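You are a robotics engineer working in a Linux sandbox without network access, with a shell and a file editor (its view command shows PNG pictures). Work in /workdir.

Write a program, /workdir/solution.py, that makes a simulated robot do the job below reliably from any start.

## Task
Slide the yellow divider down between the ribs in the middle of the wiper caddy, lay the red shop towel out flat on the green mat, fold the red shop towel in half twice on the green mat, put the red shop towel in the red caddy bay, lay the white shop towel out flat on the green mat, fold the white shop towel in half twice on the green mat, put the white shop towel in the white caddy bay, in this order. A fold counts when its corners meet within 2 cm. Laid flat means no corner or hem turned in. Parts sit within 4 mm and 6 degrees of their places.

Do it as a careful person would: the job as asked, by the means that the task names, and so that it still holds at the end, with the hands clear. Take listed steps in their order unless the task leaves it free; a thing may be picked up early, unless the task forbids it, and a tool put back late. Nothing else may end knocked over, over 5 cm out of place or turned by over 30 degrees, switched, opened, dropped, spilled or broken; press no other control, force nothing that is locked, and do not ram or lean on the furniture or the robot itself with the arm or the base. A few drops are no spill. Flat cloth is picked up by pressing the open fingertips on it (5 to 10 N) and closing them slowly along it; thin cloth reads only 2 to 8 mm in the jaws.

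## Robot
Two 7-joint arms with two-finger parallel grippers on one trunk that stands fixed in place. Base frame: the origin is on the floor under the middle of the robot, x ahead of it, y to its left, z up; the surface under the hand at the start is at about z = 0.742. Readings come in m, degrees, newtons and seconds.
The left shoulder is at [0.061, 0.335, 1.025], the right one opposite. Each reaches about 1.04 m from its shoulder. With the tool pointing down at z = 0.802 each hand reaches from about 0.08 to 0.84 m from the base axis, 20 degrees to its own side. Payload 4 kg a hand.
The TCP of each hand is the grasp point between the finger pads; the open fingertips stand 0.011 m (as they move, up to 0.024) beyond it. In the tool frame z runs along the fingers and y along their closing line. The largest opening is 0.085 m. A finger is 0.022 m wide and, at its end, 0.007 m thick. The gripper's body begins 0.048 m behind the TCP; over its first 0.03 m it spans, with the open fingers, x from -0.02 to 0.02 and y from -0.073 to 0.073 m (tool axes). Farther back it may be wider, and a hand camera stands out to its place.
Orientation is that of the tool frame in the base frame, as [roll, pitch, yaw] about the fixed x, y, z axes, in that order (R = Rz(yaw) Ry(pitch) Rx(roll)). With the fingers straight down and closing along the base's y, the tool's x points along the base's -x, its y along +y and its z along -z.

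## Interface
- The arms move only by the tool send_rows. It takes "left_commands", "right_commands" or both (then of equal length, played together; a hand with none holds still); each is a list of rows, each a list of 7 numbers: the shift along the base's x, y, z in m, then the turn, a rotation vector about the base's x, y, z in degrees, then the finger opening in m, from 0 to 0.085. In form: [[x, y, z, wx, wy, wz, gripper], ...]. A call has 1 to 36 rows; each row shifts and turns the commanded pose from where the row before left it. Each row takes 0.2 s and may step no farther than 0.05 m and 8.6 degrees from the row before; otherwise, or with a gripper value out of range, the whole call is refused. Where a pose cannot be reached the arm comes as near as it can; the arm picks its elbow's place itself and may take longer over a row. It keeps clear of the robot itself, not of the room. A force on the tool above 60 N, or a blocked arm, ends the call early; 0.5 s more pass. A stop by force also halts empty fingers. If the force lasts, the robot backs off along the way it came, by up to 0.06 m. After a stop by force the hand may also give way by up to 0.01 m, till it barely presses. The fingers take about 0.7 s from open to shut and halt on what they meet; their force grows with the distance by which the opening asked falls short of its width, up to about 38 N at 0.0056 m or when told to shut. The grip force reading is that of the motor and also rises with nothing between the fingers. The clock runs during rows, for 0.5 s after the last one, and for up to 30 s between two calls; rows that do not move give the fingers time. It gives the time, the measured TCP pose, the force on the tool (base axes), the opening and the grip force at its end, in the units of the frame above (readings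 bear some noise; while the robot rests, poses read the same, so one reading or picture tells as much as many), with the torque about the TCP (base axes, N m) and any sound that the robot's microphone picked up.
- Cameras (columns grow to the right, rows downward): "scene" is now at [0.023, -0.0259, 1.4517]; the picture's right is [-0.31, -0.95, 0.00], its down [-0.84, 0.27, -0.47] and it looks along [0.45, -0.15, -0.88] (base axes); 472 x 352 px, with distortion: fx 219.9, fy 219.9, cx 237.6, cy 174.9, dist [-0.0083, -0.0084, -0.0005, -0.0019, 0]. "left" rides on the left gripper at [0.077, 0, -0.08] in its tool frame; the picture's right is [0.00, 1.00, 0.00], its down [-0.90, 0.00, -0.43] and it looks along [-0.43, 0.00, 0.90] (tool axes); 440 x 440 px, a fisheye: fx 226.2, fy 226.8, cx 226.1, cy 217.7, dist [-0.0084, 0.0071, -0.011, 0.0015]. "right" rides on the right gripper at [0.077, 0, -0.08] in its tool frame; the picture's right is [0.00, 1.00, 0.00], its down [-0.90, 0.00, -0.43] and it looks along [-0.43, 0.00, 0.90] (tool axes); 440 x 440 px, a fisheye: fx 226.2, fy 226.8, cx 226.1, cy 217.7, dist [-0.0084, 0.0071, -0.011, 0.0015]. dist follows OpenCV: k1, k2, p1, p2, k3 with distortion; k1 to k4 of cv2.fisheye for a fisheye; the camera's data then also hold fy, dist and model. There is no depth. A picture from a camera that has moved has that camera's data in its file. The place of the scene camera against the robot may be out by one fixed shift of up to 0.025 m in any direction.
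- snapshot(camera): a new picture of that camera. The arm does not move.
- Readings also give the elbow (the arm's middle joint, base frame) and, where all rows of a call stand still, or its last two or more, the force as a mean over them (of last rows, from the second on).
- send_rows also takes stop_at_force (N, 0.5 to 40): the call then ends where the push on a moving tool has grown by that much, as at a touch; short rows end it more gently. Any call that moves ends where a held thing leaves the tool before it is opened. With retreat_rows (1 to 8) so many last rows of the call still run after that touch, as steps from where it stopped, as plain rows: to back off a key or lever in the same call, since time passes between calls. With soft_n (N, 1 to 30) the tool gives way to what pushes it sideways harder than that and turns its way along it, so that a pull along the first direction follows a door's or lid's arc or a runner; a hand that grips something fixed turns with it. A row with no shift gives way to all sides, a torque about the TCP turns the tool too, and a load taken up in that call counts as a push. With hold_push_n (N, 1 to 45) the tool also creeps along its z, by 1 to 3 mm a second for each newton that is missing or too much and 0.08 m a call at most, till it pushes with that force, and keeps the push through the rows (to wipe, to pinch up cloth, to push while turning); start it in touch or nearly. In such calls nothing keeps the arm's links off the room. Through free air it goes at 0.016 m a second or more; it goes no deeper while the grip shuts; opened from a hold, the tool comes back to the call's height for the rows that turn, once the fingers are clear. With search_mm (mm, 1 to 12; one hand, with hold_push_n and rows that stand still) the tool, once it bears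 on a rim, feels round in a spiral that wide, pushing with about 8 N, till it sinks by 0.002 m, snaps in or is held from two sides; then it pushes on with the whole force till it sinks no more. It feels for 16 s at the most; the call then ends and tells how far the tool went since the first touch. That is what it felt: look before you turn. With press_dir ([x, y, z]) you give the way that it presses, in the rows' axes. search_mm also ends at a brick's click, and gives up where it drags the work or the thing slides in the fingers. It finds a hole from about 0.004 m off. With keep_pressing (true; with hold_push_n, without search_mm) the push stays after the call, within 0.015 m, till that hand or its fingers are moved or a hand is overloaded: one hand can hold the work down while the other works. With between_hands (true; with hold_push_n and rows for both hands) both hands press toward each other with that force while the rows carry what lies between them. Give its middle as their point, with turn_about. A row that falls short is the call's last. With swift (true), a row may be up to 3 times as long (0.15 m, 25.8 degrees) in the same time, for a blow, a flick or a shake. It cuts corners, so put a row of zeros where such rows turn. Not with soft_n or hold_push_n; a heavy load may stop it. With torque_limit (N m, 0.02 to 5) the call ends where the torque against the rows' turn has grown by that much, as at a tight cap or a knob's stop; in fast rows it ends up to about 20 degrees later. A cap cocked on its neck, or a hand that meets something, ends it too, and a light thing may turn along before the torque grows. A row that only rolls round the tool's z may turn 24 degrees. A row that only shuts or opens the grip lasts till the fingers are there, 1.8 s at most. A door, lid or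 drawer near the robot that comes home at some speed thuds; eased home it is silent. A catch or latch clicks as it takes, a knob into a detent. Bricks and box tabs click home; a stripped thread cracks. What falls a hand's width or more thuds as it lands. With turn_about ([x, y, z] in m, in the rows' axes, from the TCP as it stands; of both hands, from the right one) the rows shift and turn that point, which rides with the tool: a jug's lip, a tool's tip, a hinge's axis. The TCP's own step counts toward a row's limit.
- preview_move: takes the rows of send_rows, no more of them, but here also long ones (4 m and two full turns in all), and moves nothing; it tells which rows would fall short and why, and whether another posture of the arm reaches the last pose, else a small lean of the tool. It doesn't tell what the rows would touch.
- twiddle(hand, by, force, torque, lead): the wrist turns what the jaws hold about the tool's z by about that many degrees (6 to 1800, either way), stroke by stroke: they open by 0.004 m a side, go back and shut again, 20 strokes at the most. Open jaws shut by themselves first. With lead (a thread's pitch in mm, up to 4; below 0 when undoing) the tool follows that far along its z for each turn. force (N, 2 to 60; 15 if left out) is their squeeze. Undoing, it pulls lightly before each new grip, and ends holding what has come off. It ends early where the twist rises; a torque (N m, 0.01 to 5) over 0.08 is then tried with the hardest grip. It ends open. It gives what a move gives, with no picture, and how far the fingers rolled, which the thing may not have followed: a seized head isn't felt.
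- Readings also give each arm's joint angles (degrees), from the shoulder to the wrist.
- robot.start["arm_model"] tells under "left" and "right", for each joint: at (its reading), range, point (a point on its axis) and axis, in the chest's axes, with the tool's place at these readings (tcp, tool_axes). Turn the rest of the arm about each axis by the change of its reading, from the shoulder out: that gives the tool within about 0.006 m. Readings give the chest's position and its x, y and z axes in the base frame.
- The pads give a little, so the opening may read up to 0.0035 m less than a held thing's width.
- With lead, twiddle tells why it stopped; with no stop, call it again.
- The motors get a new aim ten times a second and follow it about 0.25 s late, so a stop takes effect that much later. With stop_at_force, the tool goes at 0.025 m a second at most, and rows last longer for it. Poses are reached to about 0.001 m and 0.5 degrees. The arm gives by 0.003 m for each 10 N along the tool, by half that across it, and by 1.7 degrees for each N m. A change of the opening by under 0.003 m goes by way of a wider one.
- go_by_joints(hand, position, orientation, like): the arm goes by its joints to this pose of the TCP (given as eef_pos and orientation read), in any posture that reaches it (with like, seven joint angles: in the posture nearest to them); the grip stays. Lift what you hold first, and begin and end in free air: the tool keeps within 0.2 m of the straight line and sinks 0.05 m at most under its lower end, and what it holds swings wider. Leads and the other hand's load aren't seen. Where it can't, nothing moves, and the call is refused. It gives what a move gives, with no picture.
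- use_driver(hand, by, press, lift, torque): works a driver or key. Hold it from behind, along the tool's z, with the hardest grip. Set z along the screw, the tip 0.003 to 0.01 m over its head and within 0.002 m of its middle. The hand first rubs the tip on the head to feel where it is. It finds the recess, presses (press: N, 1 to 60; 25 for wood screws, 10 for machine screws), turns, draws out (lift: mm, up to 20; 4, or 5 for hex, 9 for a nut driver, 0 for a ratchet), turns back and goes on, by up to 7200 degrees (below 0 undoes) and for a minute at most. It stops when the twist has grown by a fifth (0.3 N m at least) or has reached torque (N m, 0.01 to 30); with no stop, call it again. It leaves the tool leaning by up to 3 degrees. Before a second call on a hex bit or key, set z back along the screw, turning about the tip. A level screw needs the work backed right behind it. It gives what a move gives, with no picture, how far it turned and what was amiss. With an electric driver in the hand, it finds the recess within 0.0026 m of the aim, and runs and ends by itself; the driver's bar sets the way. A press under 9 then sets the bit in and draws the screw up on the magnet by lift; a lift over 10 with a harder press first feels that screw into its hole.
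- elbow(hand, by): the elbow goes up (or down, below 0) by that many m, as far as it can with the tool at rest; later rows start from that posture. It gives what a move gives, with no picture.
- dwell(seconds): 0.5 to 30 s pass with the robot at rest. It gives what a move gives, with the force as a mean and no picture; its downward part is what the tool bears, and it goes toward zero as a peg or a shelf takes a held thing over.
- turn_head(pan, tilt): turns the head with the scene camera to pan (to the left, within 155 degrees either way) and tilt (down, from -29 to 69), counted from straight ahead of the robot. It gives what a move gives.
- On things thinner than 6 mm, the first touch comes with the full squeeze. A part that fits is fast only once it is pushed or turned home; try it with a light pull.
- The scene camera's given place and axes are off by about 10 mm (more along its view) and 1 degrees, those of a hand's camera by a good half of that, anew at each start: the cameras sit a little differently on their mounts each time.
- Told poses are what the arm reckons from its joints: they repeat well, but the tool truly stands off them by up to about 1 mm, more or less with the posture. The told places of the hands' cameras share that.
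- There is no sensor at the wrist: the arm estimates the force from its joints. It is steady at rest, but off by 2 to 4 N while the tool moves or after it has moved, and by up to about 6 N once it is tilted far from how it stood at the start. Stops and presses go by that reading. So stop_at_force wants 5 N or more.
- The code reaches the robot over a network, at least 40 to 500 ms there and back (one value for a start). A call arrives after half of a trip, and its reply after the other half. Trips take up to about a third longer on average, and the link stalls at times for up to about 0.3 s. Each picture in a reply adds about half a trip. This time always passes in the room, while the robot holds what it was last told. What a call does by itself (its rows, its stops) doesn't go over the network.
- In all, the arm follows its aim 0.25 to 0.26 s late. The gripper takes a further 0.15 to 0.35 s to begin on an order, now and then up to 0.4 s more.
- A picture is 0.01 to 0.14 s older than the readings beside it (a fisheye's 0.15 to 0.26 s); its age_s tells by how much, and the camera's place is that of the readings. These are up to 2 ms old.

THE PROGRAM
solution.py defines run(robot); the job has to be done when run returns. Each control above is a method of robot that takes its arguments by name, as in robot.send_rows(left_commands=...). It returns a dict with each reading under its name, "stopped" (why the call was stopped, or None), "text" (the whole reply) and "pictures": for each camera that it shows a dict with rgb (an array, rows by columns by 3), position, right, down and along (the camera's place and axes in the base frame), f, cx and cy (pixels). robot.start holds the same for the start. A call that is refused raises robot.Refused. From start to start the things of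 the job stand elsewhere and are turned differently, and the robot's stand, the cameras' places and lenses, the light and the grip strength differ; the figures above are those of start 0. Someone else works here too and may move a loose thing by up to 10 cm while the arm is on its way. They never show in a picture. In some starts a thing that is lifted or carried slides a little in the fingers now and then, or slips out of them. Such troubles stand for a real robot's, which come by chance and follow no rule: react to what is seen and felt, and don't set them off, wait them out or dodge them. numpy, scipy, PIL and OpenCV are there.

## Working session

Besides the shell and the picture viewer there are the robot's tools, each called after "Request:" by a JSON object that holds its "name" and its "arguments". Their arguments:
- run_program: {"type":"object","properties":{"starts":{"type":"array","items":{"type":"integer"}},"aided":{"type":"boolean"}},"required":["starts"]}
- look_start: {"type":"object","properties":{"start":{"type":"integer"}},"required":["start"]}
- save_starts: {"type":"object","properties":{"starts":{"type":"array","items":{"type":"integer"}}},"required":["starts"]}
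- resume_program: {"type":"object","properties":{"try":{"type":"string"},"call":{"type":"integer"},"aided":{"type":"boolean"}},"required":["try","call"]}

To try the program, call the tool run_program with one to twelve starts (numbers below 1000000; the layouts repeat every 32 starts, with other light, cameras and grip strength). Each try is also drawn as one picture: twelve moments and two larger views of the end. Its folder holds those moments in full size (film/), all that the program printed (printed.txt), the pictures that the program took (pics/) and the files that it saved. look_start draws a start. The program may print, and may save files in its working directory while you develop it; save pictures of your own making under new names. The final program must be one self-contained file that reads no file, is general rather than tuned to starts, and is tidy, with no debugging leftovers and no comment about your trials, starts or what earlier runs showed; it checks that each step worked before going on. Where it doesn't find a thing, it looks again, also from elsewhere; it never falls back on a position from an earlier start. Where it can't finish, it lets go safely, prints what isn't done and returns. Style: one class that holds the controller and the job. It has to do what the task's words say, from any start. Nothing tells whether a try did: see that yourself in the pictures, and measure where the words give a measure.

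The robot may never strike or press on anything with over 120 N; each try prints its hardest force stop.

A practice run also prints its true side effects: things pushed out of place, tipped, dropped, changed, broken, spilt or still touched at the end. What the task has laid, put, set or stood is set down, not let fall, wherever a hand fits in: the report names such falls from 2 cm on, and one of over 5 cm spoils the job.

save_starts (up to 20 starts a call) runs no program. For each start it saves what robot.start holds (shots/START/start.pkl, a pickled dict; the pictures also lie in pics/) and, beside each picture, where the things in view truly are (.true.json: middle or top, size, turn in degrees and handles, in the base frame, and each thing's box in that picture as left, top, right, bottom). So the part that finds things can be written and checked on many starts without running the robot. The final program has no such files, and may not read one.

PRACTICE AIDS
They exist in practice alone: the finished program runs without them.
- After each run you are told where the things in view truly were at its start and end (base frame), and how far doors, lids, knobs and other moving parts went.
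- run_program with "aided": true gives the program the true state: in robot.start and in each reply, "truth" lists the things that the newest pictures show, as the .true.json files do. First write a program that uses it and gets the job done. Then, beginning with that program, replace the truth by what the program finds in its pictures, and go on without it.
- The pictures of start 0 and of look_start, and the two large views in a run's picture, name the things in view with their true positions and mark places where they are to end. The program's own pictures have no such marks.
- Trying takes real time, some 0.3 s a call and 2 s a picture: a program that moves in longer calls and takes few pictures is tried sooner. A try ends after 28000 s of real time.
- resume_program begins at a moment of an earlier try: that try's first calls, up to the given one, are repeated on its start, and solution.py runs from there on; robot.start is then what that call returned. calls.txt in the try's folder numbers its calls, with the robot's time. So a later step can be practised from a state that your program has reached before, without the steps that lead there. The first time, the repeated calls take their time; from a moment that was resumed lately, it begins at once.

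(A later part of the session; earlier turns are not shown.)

```bash
cd /workdir && ls && ls src dev && wc -l src/*.py && cat dev/e35.py dev/e37.py dev/args.py
```

```text
__pycache__
crop.py
dev
f1.py
fv.py
hv.py
last.sh
lg.sh
mk.sh
mont.py
nf.py
ov.py
pics
runs
sh.py
shots
show_truth.py
sm.sh
solution.py
src
src_v1
src_v2
src_v3
src_v4
src_v5
ss.py
st.py
stack.py
start0
tv.py
v.sh
va.py
zoom.py
dev:
args.py
b1.py
cam.py
colors.py
corn.py
devbase.py
e1.py
e10.py
e11.py
e12.py
e13.py
e14.py
e15.py
e16.py
e17.py
e18.py
e19.py
e2.py
e20.py
e21.py
e22.py
e23.py
e24.py
e25.py
e26.py
e27.py
e28.py
e29.py
e3.py
e30.py
e31.py
e32.py
e33.py
e34.py
e35.py
e36.py
e37.py
e4.py
e5.py
e6.py
e7.py
e8.py
e9.py
f2lib.py
lib0.py
mock.py
off.py
p1.py
ph2.py
phase.py
reach.py
scoop.py
state.py
which.py
zz.py

src:
00_head.py
10_motion.py
20_camera.py
30_mat.py
40_divider.py
41_divider.py
50_towel.py
60_spread.py
70_fold.py
   84 src/00_head.py
  172 src/10_motion.py
  153 src/20_camera.py
   90 src/30_mat.py
  100 src/40_divider.py
  158 src/41_divider.py
   86 src/50_towel.py
  289 src/60_spread.py
  110 src/70_fold.py
 1242 total
HOLD = 0.0
def squeeze2(self, grasps, push, drifts):
    width = max(pose[6] for pose in grasps.values())
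    for settle in (4, 1, 1):
        gap = max(map(self.gap, grasps))
        legs = [{**self.raised(grasps, 0.0, gap), "rows": settle}]
        for left in np.linspace(gap, HOLD, max(int(gap / SQUEEZE_STEP), 1) + 1)[1:]:
            legs.append({hand: self.altered(self.aim[hand], gap=left, by=np.r_[np.multiply(drifts[hand], (gap - left) / width), self.fingertip(left) - self.fingertip(gap)]) for hand in grasps})
        if self.attempt(*legs, hold_push_n=push, press_dir=[0.0, 0.0, -1.0]) or max(map(self.gap, grasps)) < 0.012:
            break
    eased = {hand: self.altered(self.aim[hand], z=self.measured(hand)[2] + 0.001, gap=HOLD) for hand in grasps}
    self.let_go({**eased, "rows": 2})
    for _ in range(2):
        weak = [hand for hand in grasps if self.now[hand + "_grasp_force"] < 13 and (not HOLD or self.gap(hand) > HOLD + 0.002)]
        if weak:
            self.attempt({hand: self.altered(eased[hand], gap=self.gap(hand) + 0.0032) for hand in weak},
                         {**{hand: eased[hand] for hand in weak}, "rows": 3})
    for hand in grasps:
        self.aim[hand][6] = HOLD
Dev.squeeze = squeeze2

def corner_near(j, colour, corner, way):
    rgb, seen, places = j.top_view(j.shoot('right'), corner, 0.06, MAT_Z + 0.002, 0.001)
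    cloth = cv2.morphologyEx((j.mask_of(rgb, colour) & seen).astype(np.uint8), cv2.MORPH_OPEN, np.ones((5, 5)))
    axes = np.array([j.unit(way), j.unit(way - 90)])
    points = places[cloth > 0] @ axes.T
    points = points[points.sum(axis=1) > points.sum(axis=1).max() - 0.025]
    return np.percentile(points, 97, axis=0) @ axes

def fold2(j, colour, outline, gap=0.046, beyond=0.006, aside=0.02, qin=0.026, qlean=21.0, apex=0.075, tilt=30.0, aim=0.0, loose=0.025, push=11.0, low=0.01, sweep=0.004, qsweep=0.016):
    still, far_near, near, corner = j.corners_of(outline)
    way = j.bearing(still - corner)
    heading, out = j.unit(way), j.unit(way - 90)
    j.frame = still, way
    edges = {'right': corner - aside * out, 'left': near + qin * out}
    yaws = {'right': way - 270, 'left': way - 90}
    grasps = {}
    for h in HANDS:
        edges[h] = edges[h] - j.depth_in(outline, edges[h]) * heading
        grasps[h] = j.touching(h, edges[h] + (gap / 2 - beyond) * heading, [yaws[h]], gap, liked=-qlean * (h == 'left'), tilt=-END_LEAN * heading)
    j.pinch(colour, outline, grasps, push, {h: END_DRIFT * (gap / 2 - 0.003) * heading for h in HANDS})
    j.phase('pinched')
    start = {h: j.tip_of(j.aim[h])[:2] for h in HANDS}
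    short = -aside * out + (aim + beyond - gap) * heading - start['right']
    def pose(share, height, t, g=HOLD, farther=0.0, q=0.0):
        p = {}
        for h in HANDS:
            at = start[h] + share * (still + short) + farther * heading
            p[h] = j.reach(h, [*at, TOUCH_Z + height + (0.004 + q) * (h == 'left')], yaws[h], g, t * tilt * heading - qlean * out * (h == 'left'))
        return p
    j.carry({**pose(0.04, 0.025, 0), "step": 0.01}, {**pose(0.2, 0.7 * apex, 0), "step": 0.015}, {**pose(0.45, apex, 0.0), "step": 0.015}, {"rows": 2})
    still = corner_near(j, colour, still, way)
    j.frame = still, way
    j.phase('top', False)
    j.carry({**pose(0.62, 0.85 * apex, 0.5), "step": 0.015}, {**pose(0.85, 0.45 * apex, 0.9), "step": 0.015},
            {**pose(1.0, low, 1.0, q=0.008), "step": 0.01})
    j.phase('laid')
    j.let_go({**pose(1.0, low + 0.006, 1.0, loose, q=0.008), "rows": 4, "ramp": True})
    j.phase('opened')
    j.let_go({**pose(1.0, sweep, 0.0, loose, 0.008, qsweep - sweep), "step": 0.005}, {**pose(1.0, sweep, 0.0, loose, 0.03, qsweep - sweep), "step": 0.005})
    j.phase('sliding'); j.shoot('left')
    j.let_go({**pose(1.0, sweep, 0.0, loose, 0.06, qsweep - sweep), "step": 0.005})
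    j.phase('swept')
    j.let_go({**pose(1.0, 0.06, 0.0, loose, 0.07), "step": 0.015})
    j.move(j.raised(HANDS, 0.06)); j.fly(left=j.parking('left'))
    return j.close_look(colour, still - 0.07 * (heading + out), 'F2')

def run(robot):
    j, k = resumed(robot)
    j.colour = colour = 'red'
    try:
        o = j.towel_in(j.shoot('right'), colour)
        c = j.corners_of(o); j.frame = c[0], j.bearing(c[0] - c[3]); j.phase('F1', False)
        o = fold2(j, colour, o, **ARGS)
    except Exception:
        j.log(traceback.format_exc())
def corner_pinch(j, colour, outline, gap=0.046, inside=0.007, push=9.0):
    way = j.box_of(outline, j.strip_place(colour)[1] - 90)[2] + 45
    outward = j.unit(way)
    ahead = outline @ outward
    tip = outline[ahead > ahead.max() - 0.012].mean(axis=0)
    tip += (ahead.max() - tip @ outward) * outward
    grasp = j.touching("right", tip - (inside + gap / 2) * outward, [way - 270], gap, tilt=1.5 * outward)
    j.fly(right=j.altered(grasp, by=[*(-0.03 * outward), 0.03]), left=j.parking('left'))
    j.move({'right': j.altered(grasp, by=[*(-0.02 * outward), 0.006]), 'step': 0.01}, {'right': j.altered(grasp, by=[0, 0, 0.002]), 'step': 0.005})
    j.squeeze({'right': grasp}, push, {'right': -(gap / 2 - 0.003) * outward})
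    j.phase('taken')
    return way

def tidy(j, colour, outline, **k):
    way = corner_pinch(j, colour, outline, **k)
    j.let_go({'right': j.altered(j.aim['right'], by=[*(0.012 * j.unit(way)), 0.004], gap=0.03), 'rows': 5, 'ramp': True})
    j.let_go({**j.raised(['right'], 0.04), 'step': 0.01})
    return j.close_look(colour, outline.mean(axis=0), 'F2')

def stow2(j, colour, outline, tilt=0.0, **k):
    way = corner_pinch(j, colour, outline, **k)
    outward = j.unit(way)
    start = j.tip_of(j.aim["right"])[:2]
    heading = j.nearest_turn(j.caddy[2] + 45, 45.0 if colour == "red" else 135.0, 90)
    def pose(at, way, height, tilt, gap=HOLD):
        return {"right": j.reach("right", [*at, TOUCH_Z + height], way - 270, gap, tilt * j.unit(way))}
    def over_bay(ahead, *rest):
        return pose(j.bay(colour) + ahead * j.unit(heading), heading, *rest)
    j.carry({**pose(start - 0.005 * outward, way, 0.04, 0), "step": 0.012})
    j.phase('lifted')
    j.carry({**pose(start - 0.04 * outward, way, 0.14, 0), "step": 0.02},
               {**pose(start - 0.07 * outward, way, 0.24, 0), "step": 0.02},
               {**over_bay(-0.09, 0.25, 0), "step": 0.025}, {"rows": 3})
    j.phase('hung')
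    j.carry({**over_bay(-0.085, 0.16, 0), "step": 0.015}, {**over_bay(-0.025, 0.1, tilt), "step": 0.012})
    j.phase('half')
    j.carry({**over_bay(0.04, 0.035, tilt), "step": 0.012}, {**over_bay(0.058, 0.006, 0), "step": 0.008})
    j.phase('in')
    j.let_go({**over_bay(0.07, 0.006, 0, 0.03), "rows": 5, "ramp": True}, {**over_bay(0.07, 0.06, 0, 0.03), "step": 0.01})
    j.look("right", j.looking_at("right", j.bay(colour), 0.22))
    j.phase('stowed', False)

def run(robot):
    j, k = resumed(robot)
    j.colour = colour = 'red'
    try:
        o = j.towel_in(j.shoot('right'), colour)
        c = j.corners_of(o); j.frame = c[0], 90.0; j.order = [0, 3, 1, 2]; j.phase('F2', False)
        o = tidy(j, colour, o)
        stow2(j, colour, o, **ARGS)
    except Exception:
        j.log(traceback.format_exc())
ARGS = dict(); HOLD = 0.0
```

```bash
cd /workdir && cat src/00_head.py src/10_motion.py src/20_camera.py src/30_mat.py
```

```text
"""Fits the divider into the wiper caddy, then spreads, folds and stows both shop towels."""
import itertools

import cv2
import numpy as np
from scipy.ndimage import gaussian_filter1d
from scipy.optimize import least_squares
from scipy.spatial.transform import Rotation

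HANDS = ("left", "right")
SIDE = {"left": 1.0, "right": -1.0}
OTHER = {"left": "right", "right": "left"}

# The robot (m). A pose is [x, y, z, yaw, lean x, lean y, opening]: the yaw turns the hand that
# points straight down, and the lean (degrees) tips its wrist toward +x or +y.
SHOULDER = np.array([0.06, 0.33, 1.025])
WRIST_TO_TCP = 0.31
WRIST_RANGE = (0.275, 0.718)
POINTING_DOWN = Rotation.from_euler("xyz", [180, 0, 180], degrees=True)
PARKED_JOINTS = [-30.0, 21.0, 0.0, 87.0, 0.0, 72.0, 120.0]
OPEN = 0.085
FINGERTIP = 0.024
FINGER_WIDTH = 0.022

# The things (m).
MAT_Z = 0.742
TABLE_Z = MAT_Z - 0.002
TRAVEL_Z = MAT_Z + 0.13
MAT_SIZE = np.array([0.365, 0.4])
TOWEL_SIDE = 0.298
TOUCH_Z = MAT_Z + FINGERTIP + 0.003
PINCH_GAP = 0.045
TAIL = 0.014
LANDING = (30.0, 0.004)
FOLD_PUSH = 8.0
END_GAP = 0.045
END_BEYOND = 0.006
END_LEAN = 1.3
END_PUSH = 11.0
END_ASIDE = 0.068
END_DRIFT = 1.1
END_APEX = 0.085
END_TILT = 35.0
END_AIM = (0.006, 0.0)
CORNER_PUSH = 11.0
CORNER_GAP = 0.05
CORNER_LEAN = 2.5
CORNER_TILT = 30.0
SQUEEZE_STEP = 0.005
DIVIDER_SIZE = np.array([0.194, 0.006, 0.06])
DIVIDER_CORNERS = np.array(list(itertools.product((-0.5, 0.5), repeat=3))) * DIVIDER_SIZE
# How freely a fit shifts (m) and turns (degrees) the divider on its length, thickness and height.
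STANDING = np.array([0.03, 0.03, 0.0003, 0.2, 0.2, 10.0])
LYING = np.array([0.03, 0.001, 0.03, 0.3, 10.0, 0.3])
HELD = np.array([0.02, 0.003, 0.0001, 0.1, 0.05, 1.0])
SEATED = np.array([0.003, 0.0005, 0.02, 0.1, 3.0, 0.1])
CADDY_FLOOR_Z = TABLE_Z + 0.004
CADDY_RIM_Z = TABLE_Z + 0.045
SEATED_Z = CADDY_FLOOR_Z + DIVIDER_SIZE[2] / 2
CADDY_SIZE = np.array([0.4, 0.204])
BAY_OFFSET = 0.1
LABEL_SIZE = np.array([0.165, 0.17])

# Colours as log(R/G) and log(B/G), counted from the table top's.
TABLE_TINT = np.array([0.2, -0.28])
TINTS = (("table", (0.0, 0.0)), ("green", (-0.57, 0.04)), ("red", (0.5, 0.22)),
         ("white", (-0.18, 0.26)), ("yellow", (0.03, -0.8)), ("yellow", (-0.17, -0.27)))


class TowelJob:
    """Moves the two arms, reads their cameras and does the job step by step.

    A step that goes wrong raises RuntimeError; the caller makes the hands safe and tries again.
    """

    def __init__(self, robot):
        self.robot = robot
        self.now = robot.start
        self.aim = {hand: self.measured(hand, 0.0, OPEN) for hand in HANDS}
        self.mount_error = {hand: np.zeros(6) for hand in HANDS}
        self.survey = []
        self.mat = None
        self.caddy = None

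    # ------------------------------------------------------------------ poses

    @staticmethod
    def rotation(pose):
        lean = Rotation.from_rotvec([-pose[5], pose[4], 0.0], degrees=True)
        return lean * Rotation.from_euler("z", pose[3], degrees=True) * POINTING_DOWN

    @staticmethod
    def unit(degrees):
        return np.array([np.cos(np.radians(degrees)), np.sin(np.radians(degrees))])

    @staticmethod
    def bearing(vector):
        return float(np.degrees(np.arctan2(vector[1], vector[0])))

    @staticmethod
    def nearest_turn(angle, to, period=360.0):
        return angle + period * np.round((to - angle) / period)

    @staticmethod
    def altered(pose, by=(0.0, 0.0, 0.0), z=None, gap=None):
        pose = np.array(pose, float)
        pose[:len(by)] += by
        if z is not None:
            pose[2] = z
        if gap is not None:
            pose[6] = gap
        return pose

    def pose_of(self, at, rotation, near_yaw, gap):
        up = -rotation.apply([0.0, 0.0, 1.0])
        lean = np.degrees(np.arccos(np.clip(up[2], -1, 1))) * up[:2] / (np.hypot(*up[:2]) + 1e-12)
        pose = np.r_[at, 0.0, lean, gap]
        yaw = (self.rotation(pose).inv() * rotation).as_rotvec(degrees=True)[2]
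        pose[3] = self.nearest_turn(-yaw, near_yaw)
        return pose

    def measured(self, hand, near_yaw=None, gap=None):
        rotation = Rotation.from_euler("xyz", self.now[hand + "_orientation"], degrees=True)
        if near_yaw is None:
            near_yaw, gap = self.aim[hand][3], self.aim[hand][6]
        return self.pose_of(self.now[hand + "_eef_pos"], rotation, near_yaw, gap)

    def shortfall(self, hand, pose):
        """The shift that brings the wrist of this pose into the range that the arm serves."""
        arm = pose[:3] - self.rotation(pose).apply([0.0, 0.0, WRIST_TO_TCP]) - SHOULDER * [1.0, SIDE[hand], 1.0]
        length = np.linalg.norm(arm)
        return arm * (np.clip(length, *WRIST_RANGE) / length - 1.0)

    def overreach(self, hand, pose):
        return np.linalg.norm(self.shortfall(hand, pose))

    def within_reach(self, hand, pose):
        shift = self.shortfall(hand, pose)
        return self.altered(pose, by=shift * max(1.0 - 0.006 / (np.linalg.norm(shift) + 1e-9), 0.0))

    def reach(self, hand, at, yaw, gap, lean=(0.0, 0.0), pivot=FINGERTIP):
        """An upright hand at `at`, leaned as far as it takes about a point `pivot` below its TCP."""
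        inward = SHOULDER[:2] * [1.0, SIDE[hand]] - np.asarray(at[:2])
        inward /= np.linalg.norm(inward)
        poses = []
        for more in sorted(range(-20, 46), key=abs):
            pose = np.r_[at, yaw, lean + more * inward, gap]
            pose[:3] -= self.rotation(pose).apply([0.0, 0.0, pivot]) + [0.0, 0.0, pivot]
            if not self.overreach(hand, pose):
                return pose
            poses.append(pose)
        return min(poses, key=lambda pose: self.overreach(hand, pose))

    def gap(self, hand):
        return self.now[hand + "_finger_gap"]

    def force(self, hand):
        return np.array(self.now[hand + "_wrist_force"])

    # ------------------------------------------------------------------ moving

    def plan(self, legs):
        """Cuts legs into rows of poses. A leg holds a pose for each hand that moves, and may hold
        `step` (m a row), `rows` (the least number) and `ramp` (the opening changes gradually)."""
        hands = [hand for hand in HANDS if any(hand in leg for leg in legs)]
        tracks = {hand: [self.aim[hand]] for hand in hands}
        for leg in legs:
            ends = {hand: (tracks[hand][-1], leg.get(hand, tracks[hand][-1])) for hand in hands}
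            count = leg.get("rows", 1)
            for start, end in ends.values():
                turn = abs(end[3] - start[3]) + np.linalg.norm(end[4:6] - start[4:6])
                count = max(count, np.linalg.norm(end[:3] - start[:3]) / leg.get("step", 0.042),
                            turn / 8.2)
            count = int(np.ceil(count))
            for hand, (start, end) in ends.items():
                for pose in np.linspace(start, end, count + 1)[1:]:
                    pose = self.within_reach(hand, pose) if hand in leg else pose
                    tracks[hand].append(pose if leg.get("ramp") else self.altered(pose, gap=end[6]))
        return tracks

    def rows_of(self, track):
        return [[*map(float, end[:3] - start[:3]),
                 *map(float, (self.rotation(end) * self.rotation(start).inv()).as_rotvec(degrees=True)),
                 float(np.clip(end[6], 0.0, OPEN))] for start, end in zip(track, track[1:])]

    def attempt(self, *legs, **options):
        """Plays the legs, and tells whether they were played to their end."""
        tracks = self.plan(legs)
        for first in range(0, len(next(iter(tracks.values()))) - 1, 36):
            parts = {hand: track[first:first + 37] for hand, track in tracks.items()}
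            rows = {hand + "_commands": self.rows_of(part) for hand, part in parts.items()}
            self.now = self.robot.send_rows(**rows, **options)
            cut = bool(self.now["stopped"]) or "out of reach" in self.now["text"]
            for hand, part in parts.items():
                self.follow(hand, part, cut, "hold_push_n" in options)
            if cut:
                return False
        return True

    def follow(self, hand, track, cut, pushed):
        """Keeps the aim in step with the robot's own commanded pose."""
        if cut:
            here = np.array(self.now[hand + "_eef_pos"])
            rotation = Rotation.from_euler("xyz", self.now[hand + "_orientation"], degrees=True)
            reached = min(track, key=lambda pose: np.linalg.norm(pose[:3] - here)
                          + 0.1 * (self.rotation(pose) * rotation.inv()).magnitude())
            self.aim[hand] = self.measured(hand, reached[3], reached[6])
            return
        self.aim[hand] = track[-1].copy()
        actual = self.measured(hand)
        if pushed:
            self.aim[hand][2] = actual[2] - 0.0003 * self.force(hand)[2]
        elif np.linalg.norm(self.force(hand)) < 3.5:
            if np.linalg.norm(actual[:3] - self.aim[hand][:3]) > 0.002:
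                self.aim[hand][:3] = actual[:3]
            if np.linalg.norm(actual[3:6] - self.aim[hand][3:6]) > 0.8:
                self.aim[hand][3:6] = actual[3:6]

    def move(self, *legs, **options):
        if not self.attempt(*legs, **options):
            raise RuntimeError(self.now["stopped"] or "a pose was out of reach")

    def parking(self, hand):
        """A pose out of the other arm's way."""
        return self.reach(hand, [0.45, 0.55 * SIDE[hand], MAT_Z + 0.27], 90.0 * SIDE[hand], OPEN)

    def unwind(self, hand):
        """Parks the hand by way of its joints, which brings the arm into its roomiest posture."""
        pose = self.parking(hand)
        orientation = self.rotation(pose).as_euler("xyz", degrees=True)
        try:
            self.now = self.robot.go_by_joints(hand=hand, position=pose[:3].tolist(),
                                               orientation=orientation.tolist(), like=PARKED_JOINTS)
        except self.robot.Refused:
            return
        self.aim[hand] = self.measured(hand, pose[3], self.aim[hand][6])

    def fly(self, settle=0, **goals):
        """Takes empty hands to their goals, rising clear of the things on the table first."""
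        for last in (False, True):
            low = [hand for hand in goals if self.aim[hand][2] < TRAVEL_Z - 0.01]
            legs = [{hand: self.altered(self.aim[hand], z=TRAVEL_Z) for hand in low}] if low else []
            legs.append({hand: self.altered(goal, z=max(goal[2], TRAVEL_Z)) for hand, goal in goals.items()})
            if any(goal[2] < TRAVEL_Z for goal in goals.values()):
                legs.append({**goals, "step": 0.03})
            if settle:
                legs.append({**goals, "rows": settle})
            if self.attempt(*legs):
                return
            if last or self.now["stopped"]:
                raise RuntimeError(self.now["stopped"] or "a pose was out of reach")
            self.attempt({hand: self.altered(self.aim[hand], z=max(self.aim[hand][2], TRAVEL_Z + 0.08))
                          for hand in goals})
            for hand in goals:
                self.unwind(hand)

    # ------------------------------------------------------------------ cameras

    def shoot(self, camera):
        return self.view_of(camera, self.robot.snapshot(camera=camera)["pictures"][camera])

    def view_of(self, camera, picture):
        """A picture with its camera's place, the pixels that show the room, and their tints."""
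        view = dict(picture, camera=camera,
                    axes=np.array([picture["right"], picture["down"], picture["along"]], float))
        rgb = cv2.GaussianBlur(np.asarray(picture["rgb"], np.float32), (0, 0), 0.7)
        rows, columns = np.indices(rgb.shape[:2])
        free = np.ones(rgb.shape[:2], bool)
        if camera != "scene":
            aside, gap = np.abs(columns - picture["cx"]), self.gap(camera)
            free = (rows < 243) | ((aside < max(1300 * gap - 50, 600 * gap - 8)) & (rows < 345))
            free |= (aside > 48 + 950 * gap) & (rows < 285)
            free &= np.hypot(columns - picture["cx"], rows - picture["cy"]) < 240
        free[:2], free[-2:], free[:, :2], free[:, -2:] = False, False, False, False
        view["image"], view["free"] = rgb, free
        view["table"] = self.table_colour(view)
        return view

    @staticmethod
    def tint(rgb):
        logs = np.log(np.maximum(rgb, 0.0) + 3.0)
        return logs[..., [0, 2]] - logs[..., [1]]

    def table_colour(self, view):
        """The table top's colour in this picture, the reference for all other colours."""
        rgb = view["image"][view["free"] & (view["image"][..., 1] > 50)]
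        tints, centre = self.tint(rgb), TABLE_TINT
        for radius in (0.2, 0.12, 0.08):
            near = np.linalg.norm(tints - centre, axis=1) < radius
            if near.sum() < 200:
                return 130.0 * np.exp([centre[0], 0.0, centre[1]])
            centre = np.median(tints[near], axis=0)
        return np.median(rgb[near], axis=0)

    def placed(self, view, error=None):
        """The camera's place and axes, with the error of its mount taken out."""
        if error is None:
            error = self.mount_error.get(view["camera"], np.zeros(6))
        return (view["position"] + error[:3] @ view["axes"],
                Rotation.from_rotvec(error[3:]).as_matrix() @ view["axes"])

    def project(self, view, points):
        position, axes = self.placed(view)
        x, y, z = np.moveaxis((np.asarray(points, float) - position) @ axes.T, -1, 0)
        k = view["dist"]
        if view["model"] == "fisheye":
            radius = np.hypot(x, y) + 1e-12
            angle = np.arctan2(radius, z)
            scale = angle * np.polyval([k[3], k[2], k[1], k[0], 1.0], angle ** 2) / radius
        else:
            z = np.maximum(z, 1e-6)
            scale = np.polyval([k[1], k[0], 1.0], np.minimum((x * x + y * y) / z ** 2, 2.5)) / z
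        return np.stack([view["cx"] + view["f"] * x * scale, view["cy"] + view["fy"] * y * scale], -1)

    def rays(self, view, pixels, error=None):
        """The place of a hand's camera and the directions in which it sees these pixels."""
        position, axes = self.placed(view, error)
        offset = (np.asarray(pixels, float) - [view["cx"], view["cy"]]) / [view["f"], view["fy"]]
        radius = np.linalg.norm(offset, axis=-1, keepdims=True) + 1e-12
        angle, k = radius, view["dist"]
        for _ in range(5):
            angle = radius / np.polyval([k[3], k[2], k[1], k[0], 1.0], angle ** 2)
        return position, np.concatenate([offset / radius * np.sin(angle), np.cos(angle)], -1) @ axes

    def on_level(self, view, pixels, z, error=None):
        position, directions = self.rays(view, pixels, error)
        return position[:2] + directions[..., :2] * (z - position[2]) / directions[..., 2:]

    @staticmethod
    def read(view, pixels):
        """Colours (over the table's) at a 2D array of pixels, and where they show the room."""
        u, v = np.moveaxis(pixels.astype(np.float32), -1, 0)
        rgb = cv2.remap(view["image"], u, v, cv2.INTER_LINEAR)
        seen = cv2.remap(view["free"].astype(np.uint8), u, v, cv2.INTER_NEAREST) > 0
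        return rgb * (130.0 / view["table"]), seen

    def sample(self, view, points):
        return self.read(view, self.project(view, points))

    def top_view(self, view, centre, half, z, cell):
        """The picture as a map of the level z: its colours, what is seen, and the cells' places."""
        steps = np.arange(-half, half, cell)
        places = np.stack(np.meshgrid(centre[0] + steps, centre[1] + steps, indexing="ij"), -1)
        rgb, seen = self.sample(view, np.dstack([places, np.full(places.shape[:2], z)]))
        return rgb, seen, places

    def mask_of(self, rgb, colour):
        tints = self.tint(rgb)
        nearest = np.argmin([np.linalg.norm(tints - tint, axis=-1) for _, tint in TINTS], axis=0)
        return np.array([name == colour for name, _ in TINTS])[nearest] & (rgb.max(axis=-1) > 40)

    @staticmethod
    def patches(mask, least=1):
        """The connected parts of a mask with their holes filled, the largest first."""
        contours, _ = cv2.findContours(mask.astype(np.uint8), cv2.RETR_EXTERNAL, cv2.CHAIN_APPROX_NONE)
        contours = sorted((c for c in contours if cv2.contourArea(c) >= least),
                          key=cv2.contourArea, reverse=True)
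        return [cv2.drawContours(np.zeros(mask.shape, np.uint8), [c], -1, 1, -1) > 0 for c in contours]

    def box_of(self, points, near_turn=0.0):
        """Middle, size and turn of the least rectangle round the points, turned about as given."""
        _, _, turn = cv2.minAreaRect(np.asarray(points, np.float32) * 1000)
        turn = self.nearest_turn(turn, near_turn, 90.0)
        axes = np.array([self.unit(turn), self.unit(turn + 90)])
        low, high = (points @ axes.T).min(axis=0), (points @ axes.T).max(axis=0)
        return (low + high) / 2 @ axes, high - low, turn

    def sharpen(self, view, pixels, across):
        """Moves pixels along `across` onto the edge there. Gives those that lie on a clear edge,
        and the colours beyond it."""
        across = across / (np.linalg.norm(across, axis=1, keepdims=True) + 1e-12)
        offsets = np.linspace(-4.0, 4.0, 33)
        rgb, seen = self.read(view, pixels[:, None] + offsets[:, None] * across[:, None])
        near, far = rgb[:, :4].mean(axis=1), rgb[:, -4:].mean(axis=1)
        contrast = np.linalg.norm(far - near, axis=1)
        clear = seen.all(axis=1) & (contrast > 25)
        share = np.einsum("ijk,ik->ij", rgb - near[:, None], far - near)[clear] / contrast[clear, None] ** 2
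        crossing = [np.interp(0.5, np.maximum.accumulate(row), offsets) for row in share]
        return pixels[clear] + np.reshape(crossing, (-1, 1)) * across[clear], far[clear]

    def border(self, view, mask, every=1):
        """The pixels on the outer border of a mask of the picture, and the colours beyond them."""
        contours, _ = cv2.findContours(mask.astype(np.uint8), cv2.RETR_EXTERNAL, cv2.CHAIN_APPROX_NONE)
        pixels = [contour[::every, 0] for contour in contours if len(contour) > 12]
        if not pixels:
            return np.zeros((0, 2)), np.zeros((0, 3))
        u, v = np.vstack(pixels).T
        down, right = np.gradient(cv2.GaussianBlur(mask.astype(np.float32), (0, 0), 2.0))
        return self.sharpen(view, np.stack([u, v], -1).astype(float), -np.stack([right[v, u], down[v, u]], -1))

    def coloured(self, view, colour):
        """The mask of the picture's pixels that have this colour."""
        return self.mask_of(view["image"] * (130.0 / view["table"]), colour) & view["free"]

    def outside_box(self, points, box, size):
        """How far level points lie outside a rectangle (x, y, turn); below 0 inside it."""
        axes = np.array([self.unit(box[2]), self.unit(box[2] + 90)])
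        return (np.abs((points - box[:2]) @ axes.T) - np.asarray(size) / 2).max(axis=-1)

    def looking_at(self, hand, target, height, yaw=None):
        """The pose whose camera stands `height` above the mat's level, over the target."""
        yaw = 90.0 * SIDE[hand] if yaw is None else yaw
        at = np.asarray(target[:2]) + (0.077 - 0.03 * height) * self.unit(yaw)
        return self.reach(hand, [*at, MAT_Z + height - 0.08], yaw, OPEN, pivot=height - 0.08)

    def look(self, hand, pose):
        self.fly(settle=2, **{hand: pose, OTHER[hand]: self.parking(OTHER[hand])})
        return self.shoot(hand)

    # ------------------------------------------------------------------ the mat

    def mat_in(self, view):
        """Middle and turn of the green patch that best matches the mat, or None."""
        cell = 0.005
        rgb, seen, places = self.top_view(view, (0.6, 0.0), 0.7, MAT_Z, cell)
        table = self.mask_of(rgb, "table") & seen
        for patch in self.patches(self.mask_of(rgb, "green") & seen, 0.4 * MAT_SIZE.prod() / cell ** 2):
            middle, size, turn = self.box_of(places[patch])
            rim = (cv2.dilate(patch.astype(np.uint8), np.ones((7, 7))) > 0) & ~patch & seen
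            if np.abs(size - MAT_SIZE).max() < 0.05 and table[rim].mean() > 0.4:
                return np.r_[middle, turn]
        return None

    def find_mat(self):
        for camera in ("scene", "right", "left"):
            self.mat = self.mat_in(self.view_of(camera, self.robot.start["pictures"][camera]))
            if self.mat is not None:
                return
        for hand, y in itertools.product(("right", "left"), (0.1, -0.05, 0.3)):
            self.fly(**{hand: self.looking_at(hand, (0.52, y * SIDE[hand]), 0.42),
                        OTHER[hand]: self.parking(OTHER[hand])})
            for camera in (hand, "scene"):
                self.mat = self.mat_in(self.shoot(camera))
                if self.mat is not None:
                    return
        raise RuntimeError("the green mat was not found")

    def on_mat(self, ahead, left):
        return self.mat[:2] + ahead * self.unit(self.mat[2]) + left * self.unit(self.mat[2] + 90)

    def search(self, finder, name, views=()):
        """What `finder` finds in these views or, failing that, in new ones from all round the mat."""
        for view in views:
            found = finder(view)
            if found is not None:
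                return found
        for hand, ahead, aside, yaw in (("right", 0.05, 0.0, 0), ("right", 0.05, 0.3, 90),
                                        ("left", 0.05, 0.3, 90), ("right", 0.2, 0.1, 90),
                                        ("left", 0.2, 0.1, 90), ("left", -0.05, 0.0, 0)):
            pose = self.looking_at(hand, self.on_mat(ahead, aside * SIDE[hand]), 0.38, yaw * SIDE[hand])
            found = finder(self.look(hand, pose))
            if found is not None:
                return found
        raise RuntimeError(f"the {name} was not found")

    def look_down_on(self, place, height, finder, name):
        """Looks from above at a thing thought to be there, and follows it if it is elsewhere."""
        for _ in range(3):
            hand = "right" if place[1] < self.mat[1] + 0.15 else "left"
            view = self.look(hand, self.looking_at(hand, place, height))
            found = self.search(finder, name, [view])
            seen_at = np.atleast_2d(found[0] if isinstance(found, tuple) else found)[:, :2].mean(axis=0)
            if np.linalg.norm(seen_at - place[:2]) < 0.17 * height:
                break
            place = seen_at
        return view, found

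    def calibrate(self, hand):
        """Finds how the hand's camera sits on its mount, from several views of the mat's edges."""
        views = []
        for yaw, height, ahead, aside in ((0, 0.33, -0.03, 0.03), (170, 0.3, -0.02, 0.05),
                                          (130, 0.22, -0.1, 0.12), (90, 0.33, 0.0, 0.03)):
            pose = self.looking_at(hand, self.on_mat(ahead, aside * SIDE[hand]), height, yaw * SIDE[hand])
            views.append(self.look(hand, pose))
            if len(views) == 1 and self.mat_in(views[0]) is not None:
                self.mat = self.mat_in(views[0])
        self.fit_mount(hand, views)
        self.survey += views

    def fit_mount(self, hand, views):
        edges = []
        for view in views:
            pixels, beyond = self.border(view, self.coloured(view, "green"), every=6)
            edges.append(pixels[self.mask_of(beyond, "table")])

        def off_edge(guess):
            points = [self.on_level(view, pixels, MAT_Z, guess[:6]) for view, pixels in zip(views, edges)]
            return self.outside_box(np.vstack(points), guess[6:9], guess[9:])

        guess = np.r_[self.mount_error[hand], self.mat, MAT_SIZE]
        for span in (0.04, 0.004):
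            near = np.abs(off_edge(guess)) < span
            if near.sum() < 150:
                raise RuntimeError("too little of the mat's edge was seen")
            fit = least_squares(lambda x: 1000 * np.r_[off_edge(x)[near], 0.05 * x[:3], 0.03 * x[3:6],
                                                       3.0 * (x[9:] - MAT_SIZE)],
                                guess, loss="soft_l1", f_scale=0.4, x_scale="jac")
            guess = fit.x
        self.mount_error[hand], self.mat = guess[:6], guess[6:9]
```

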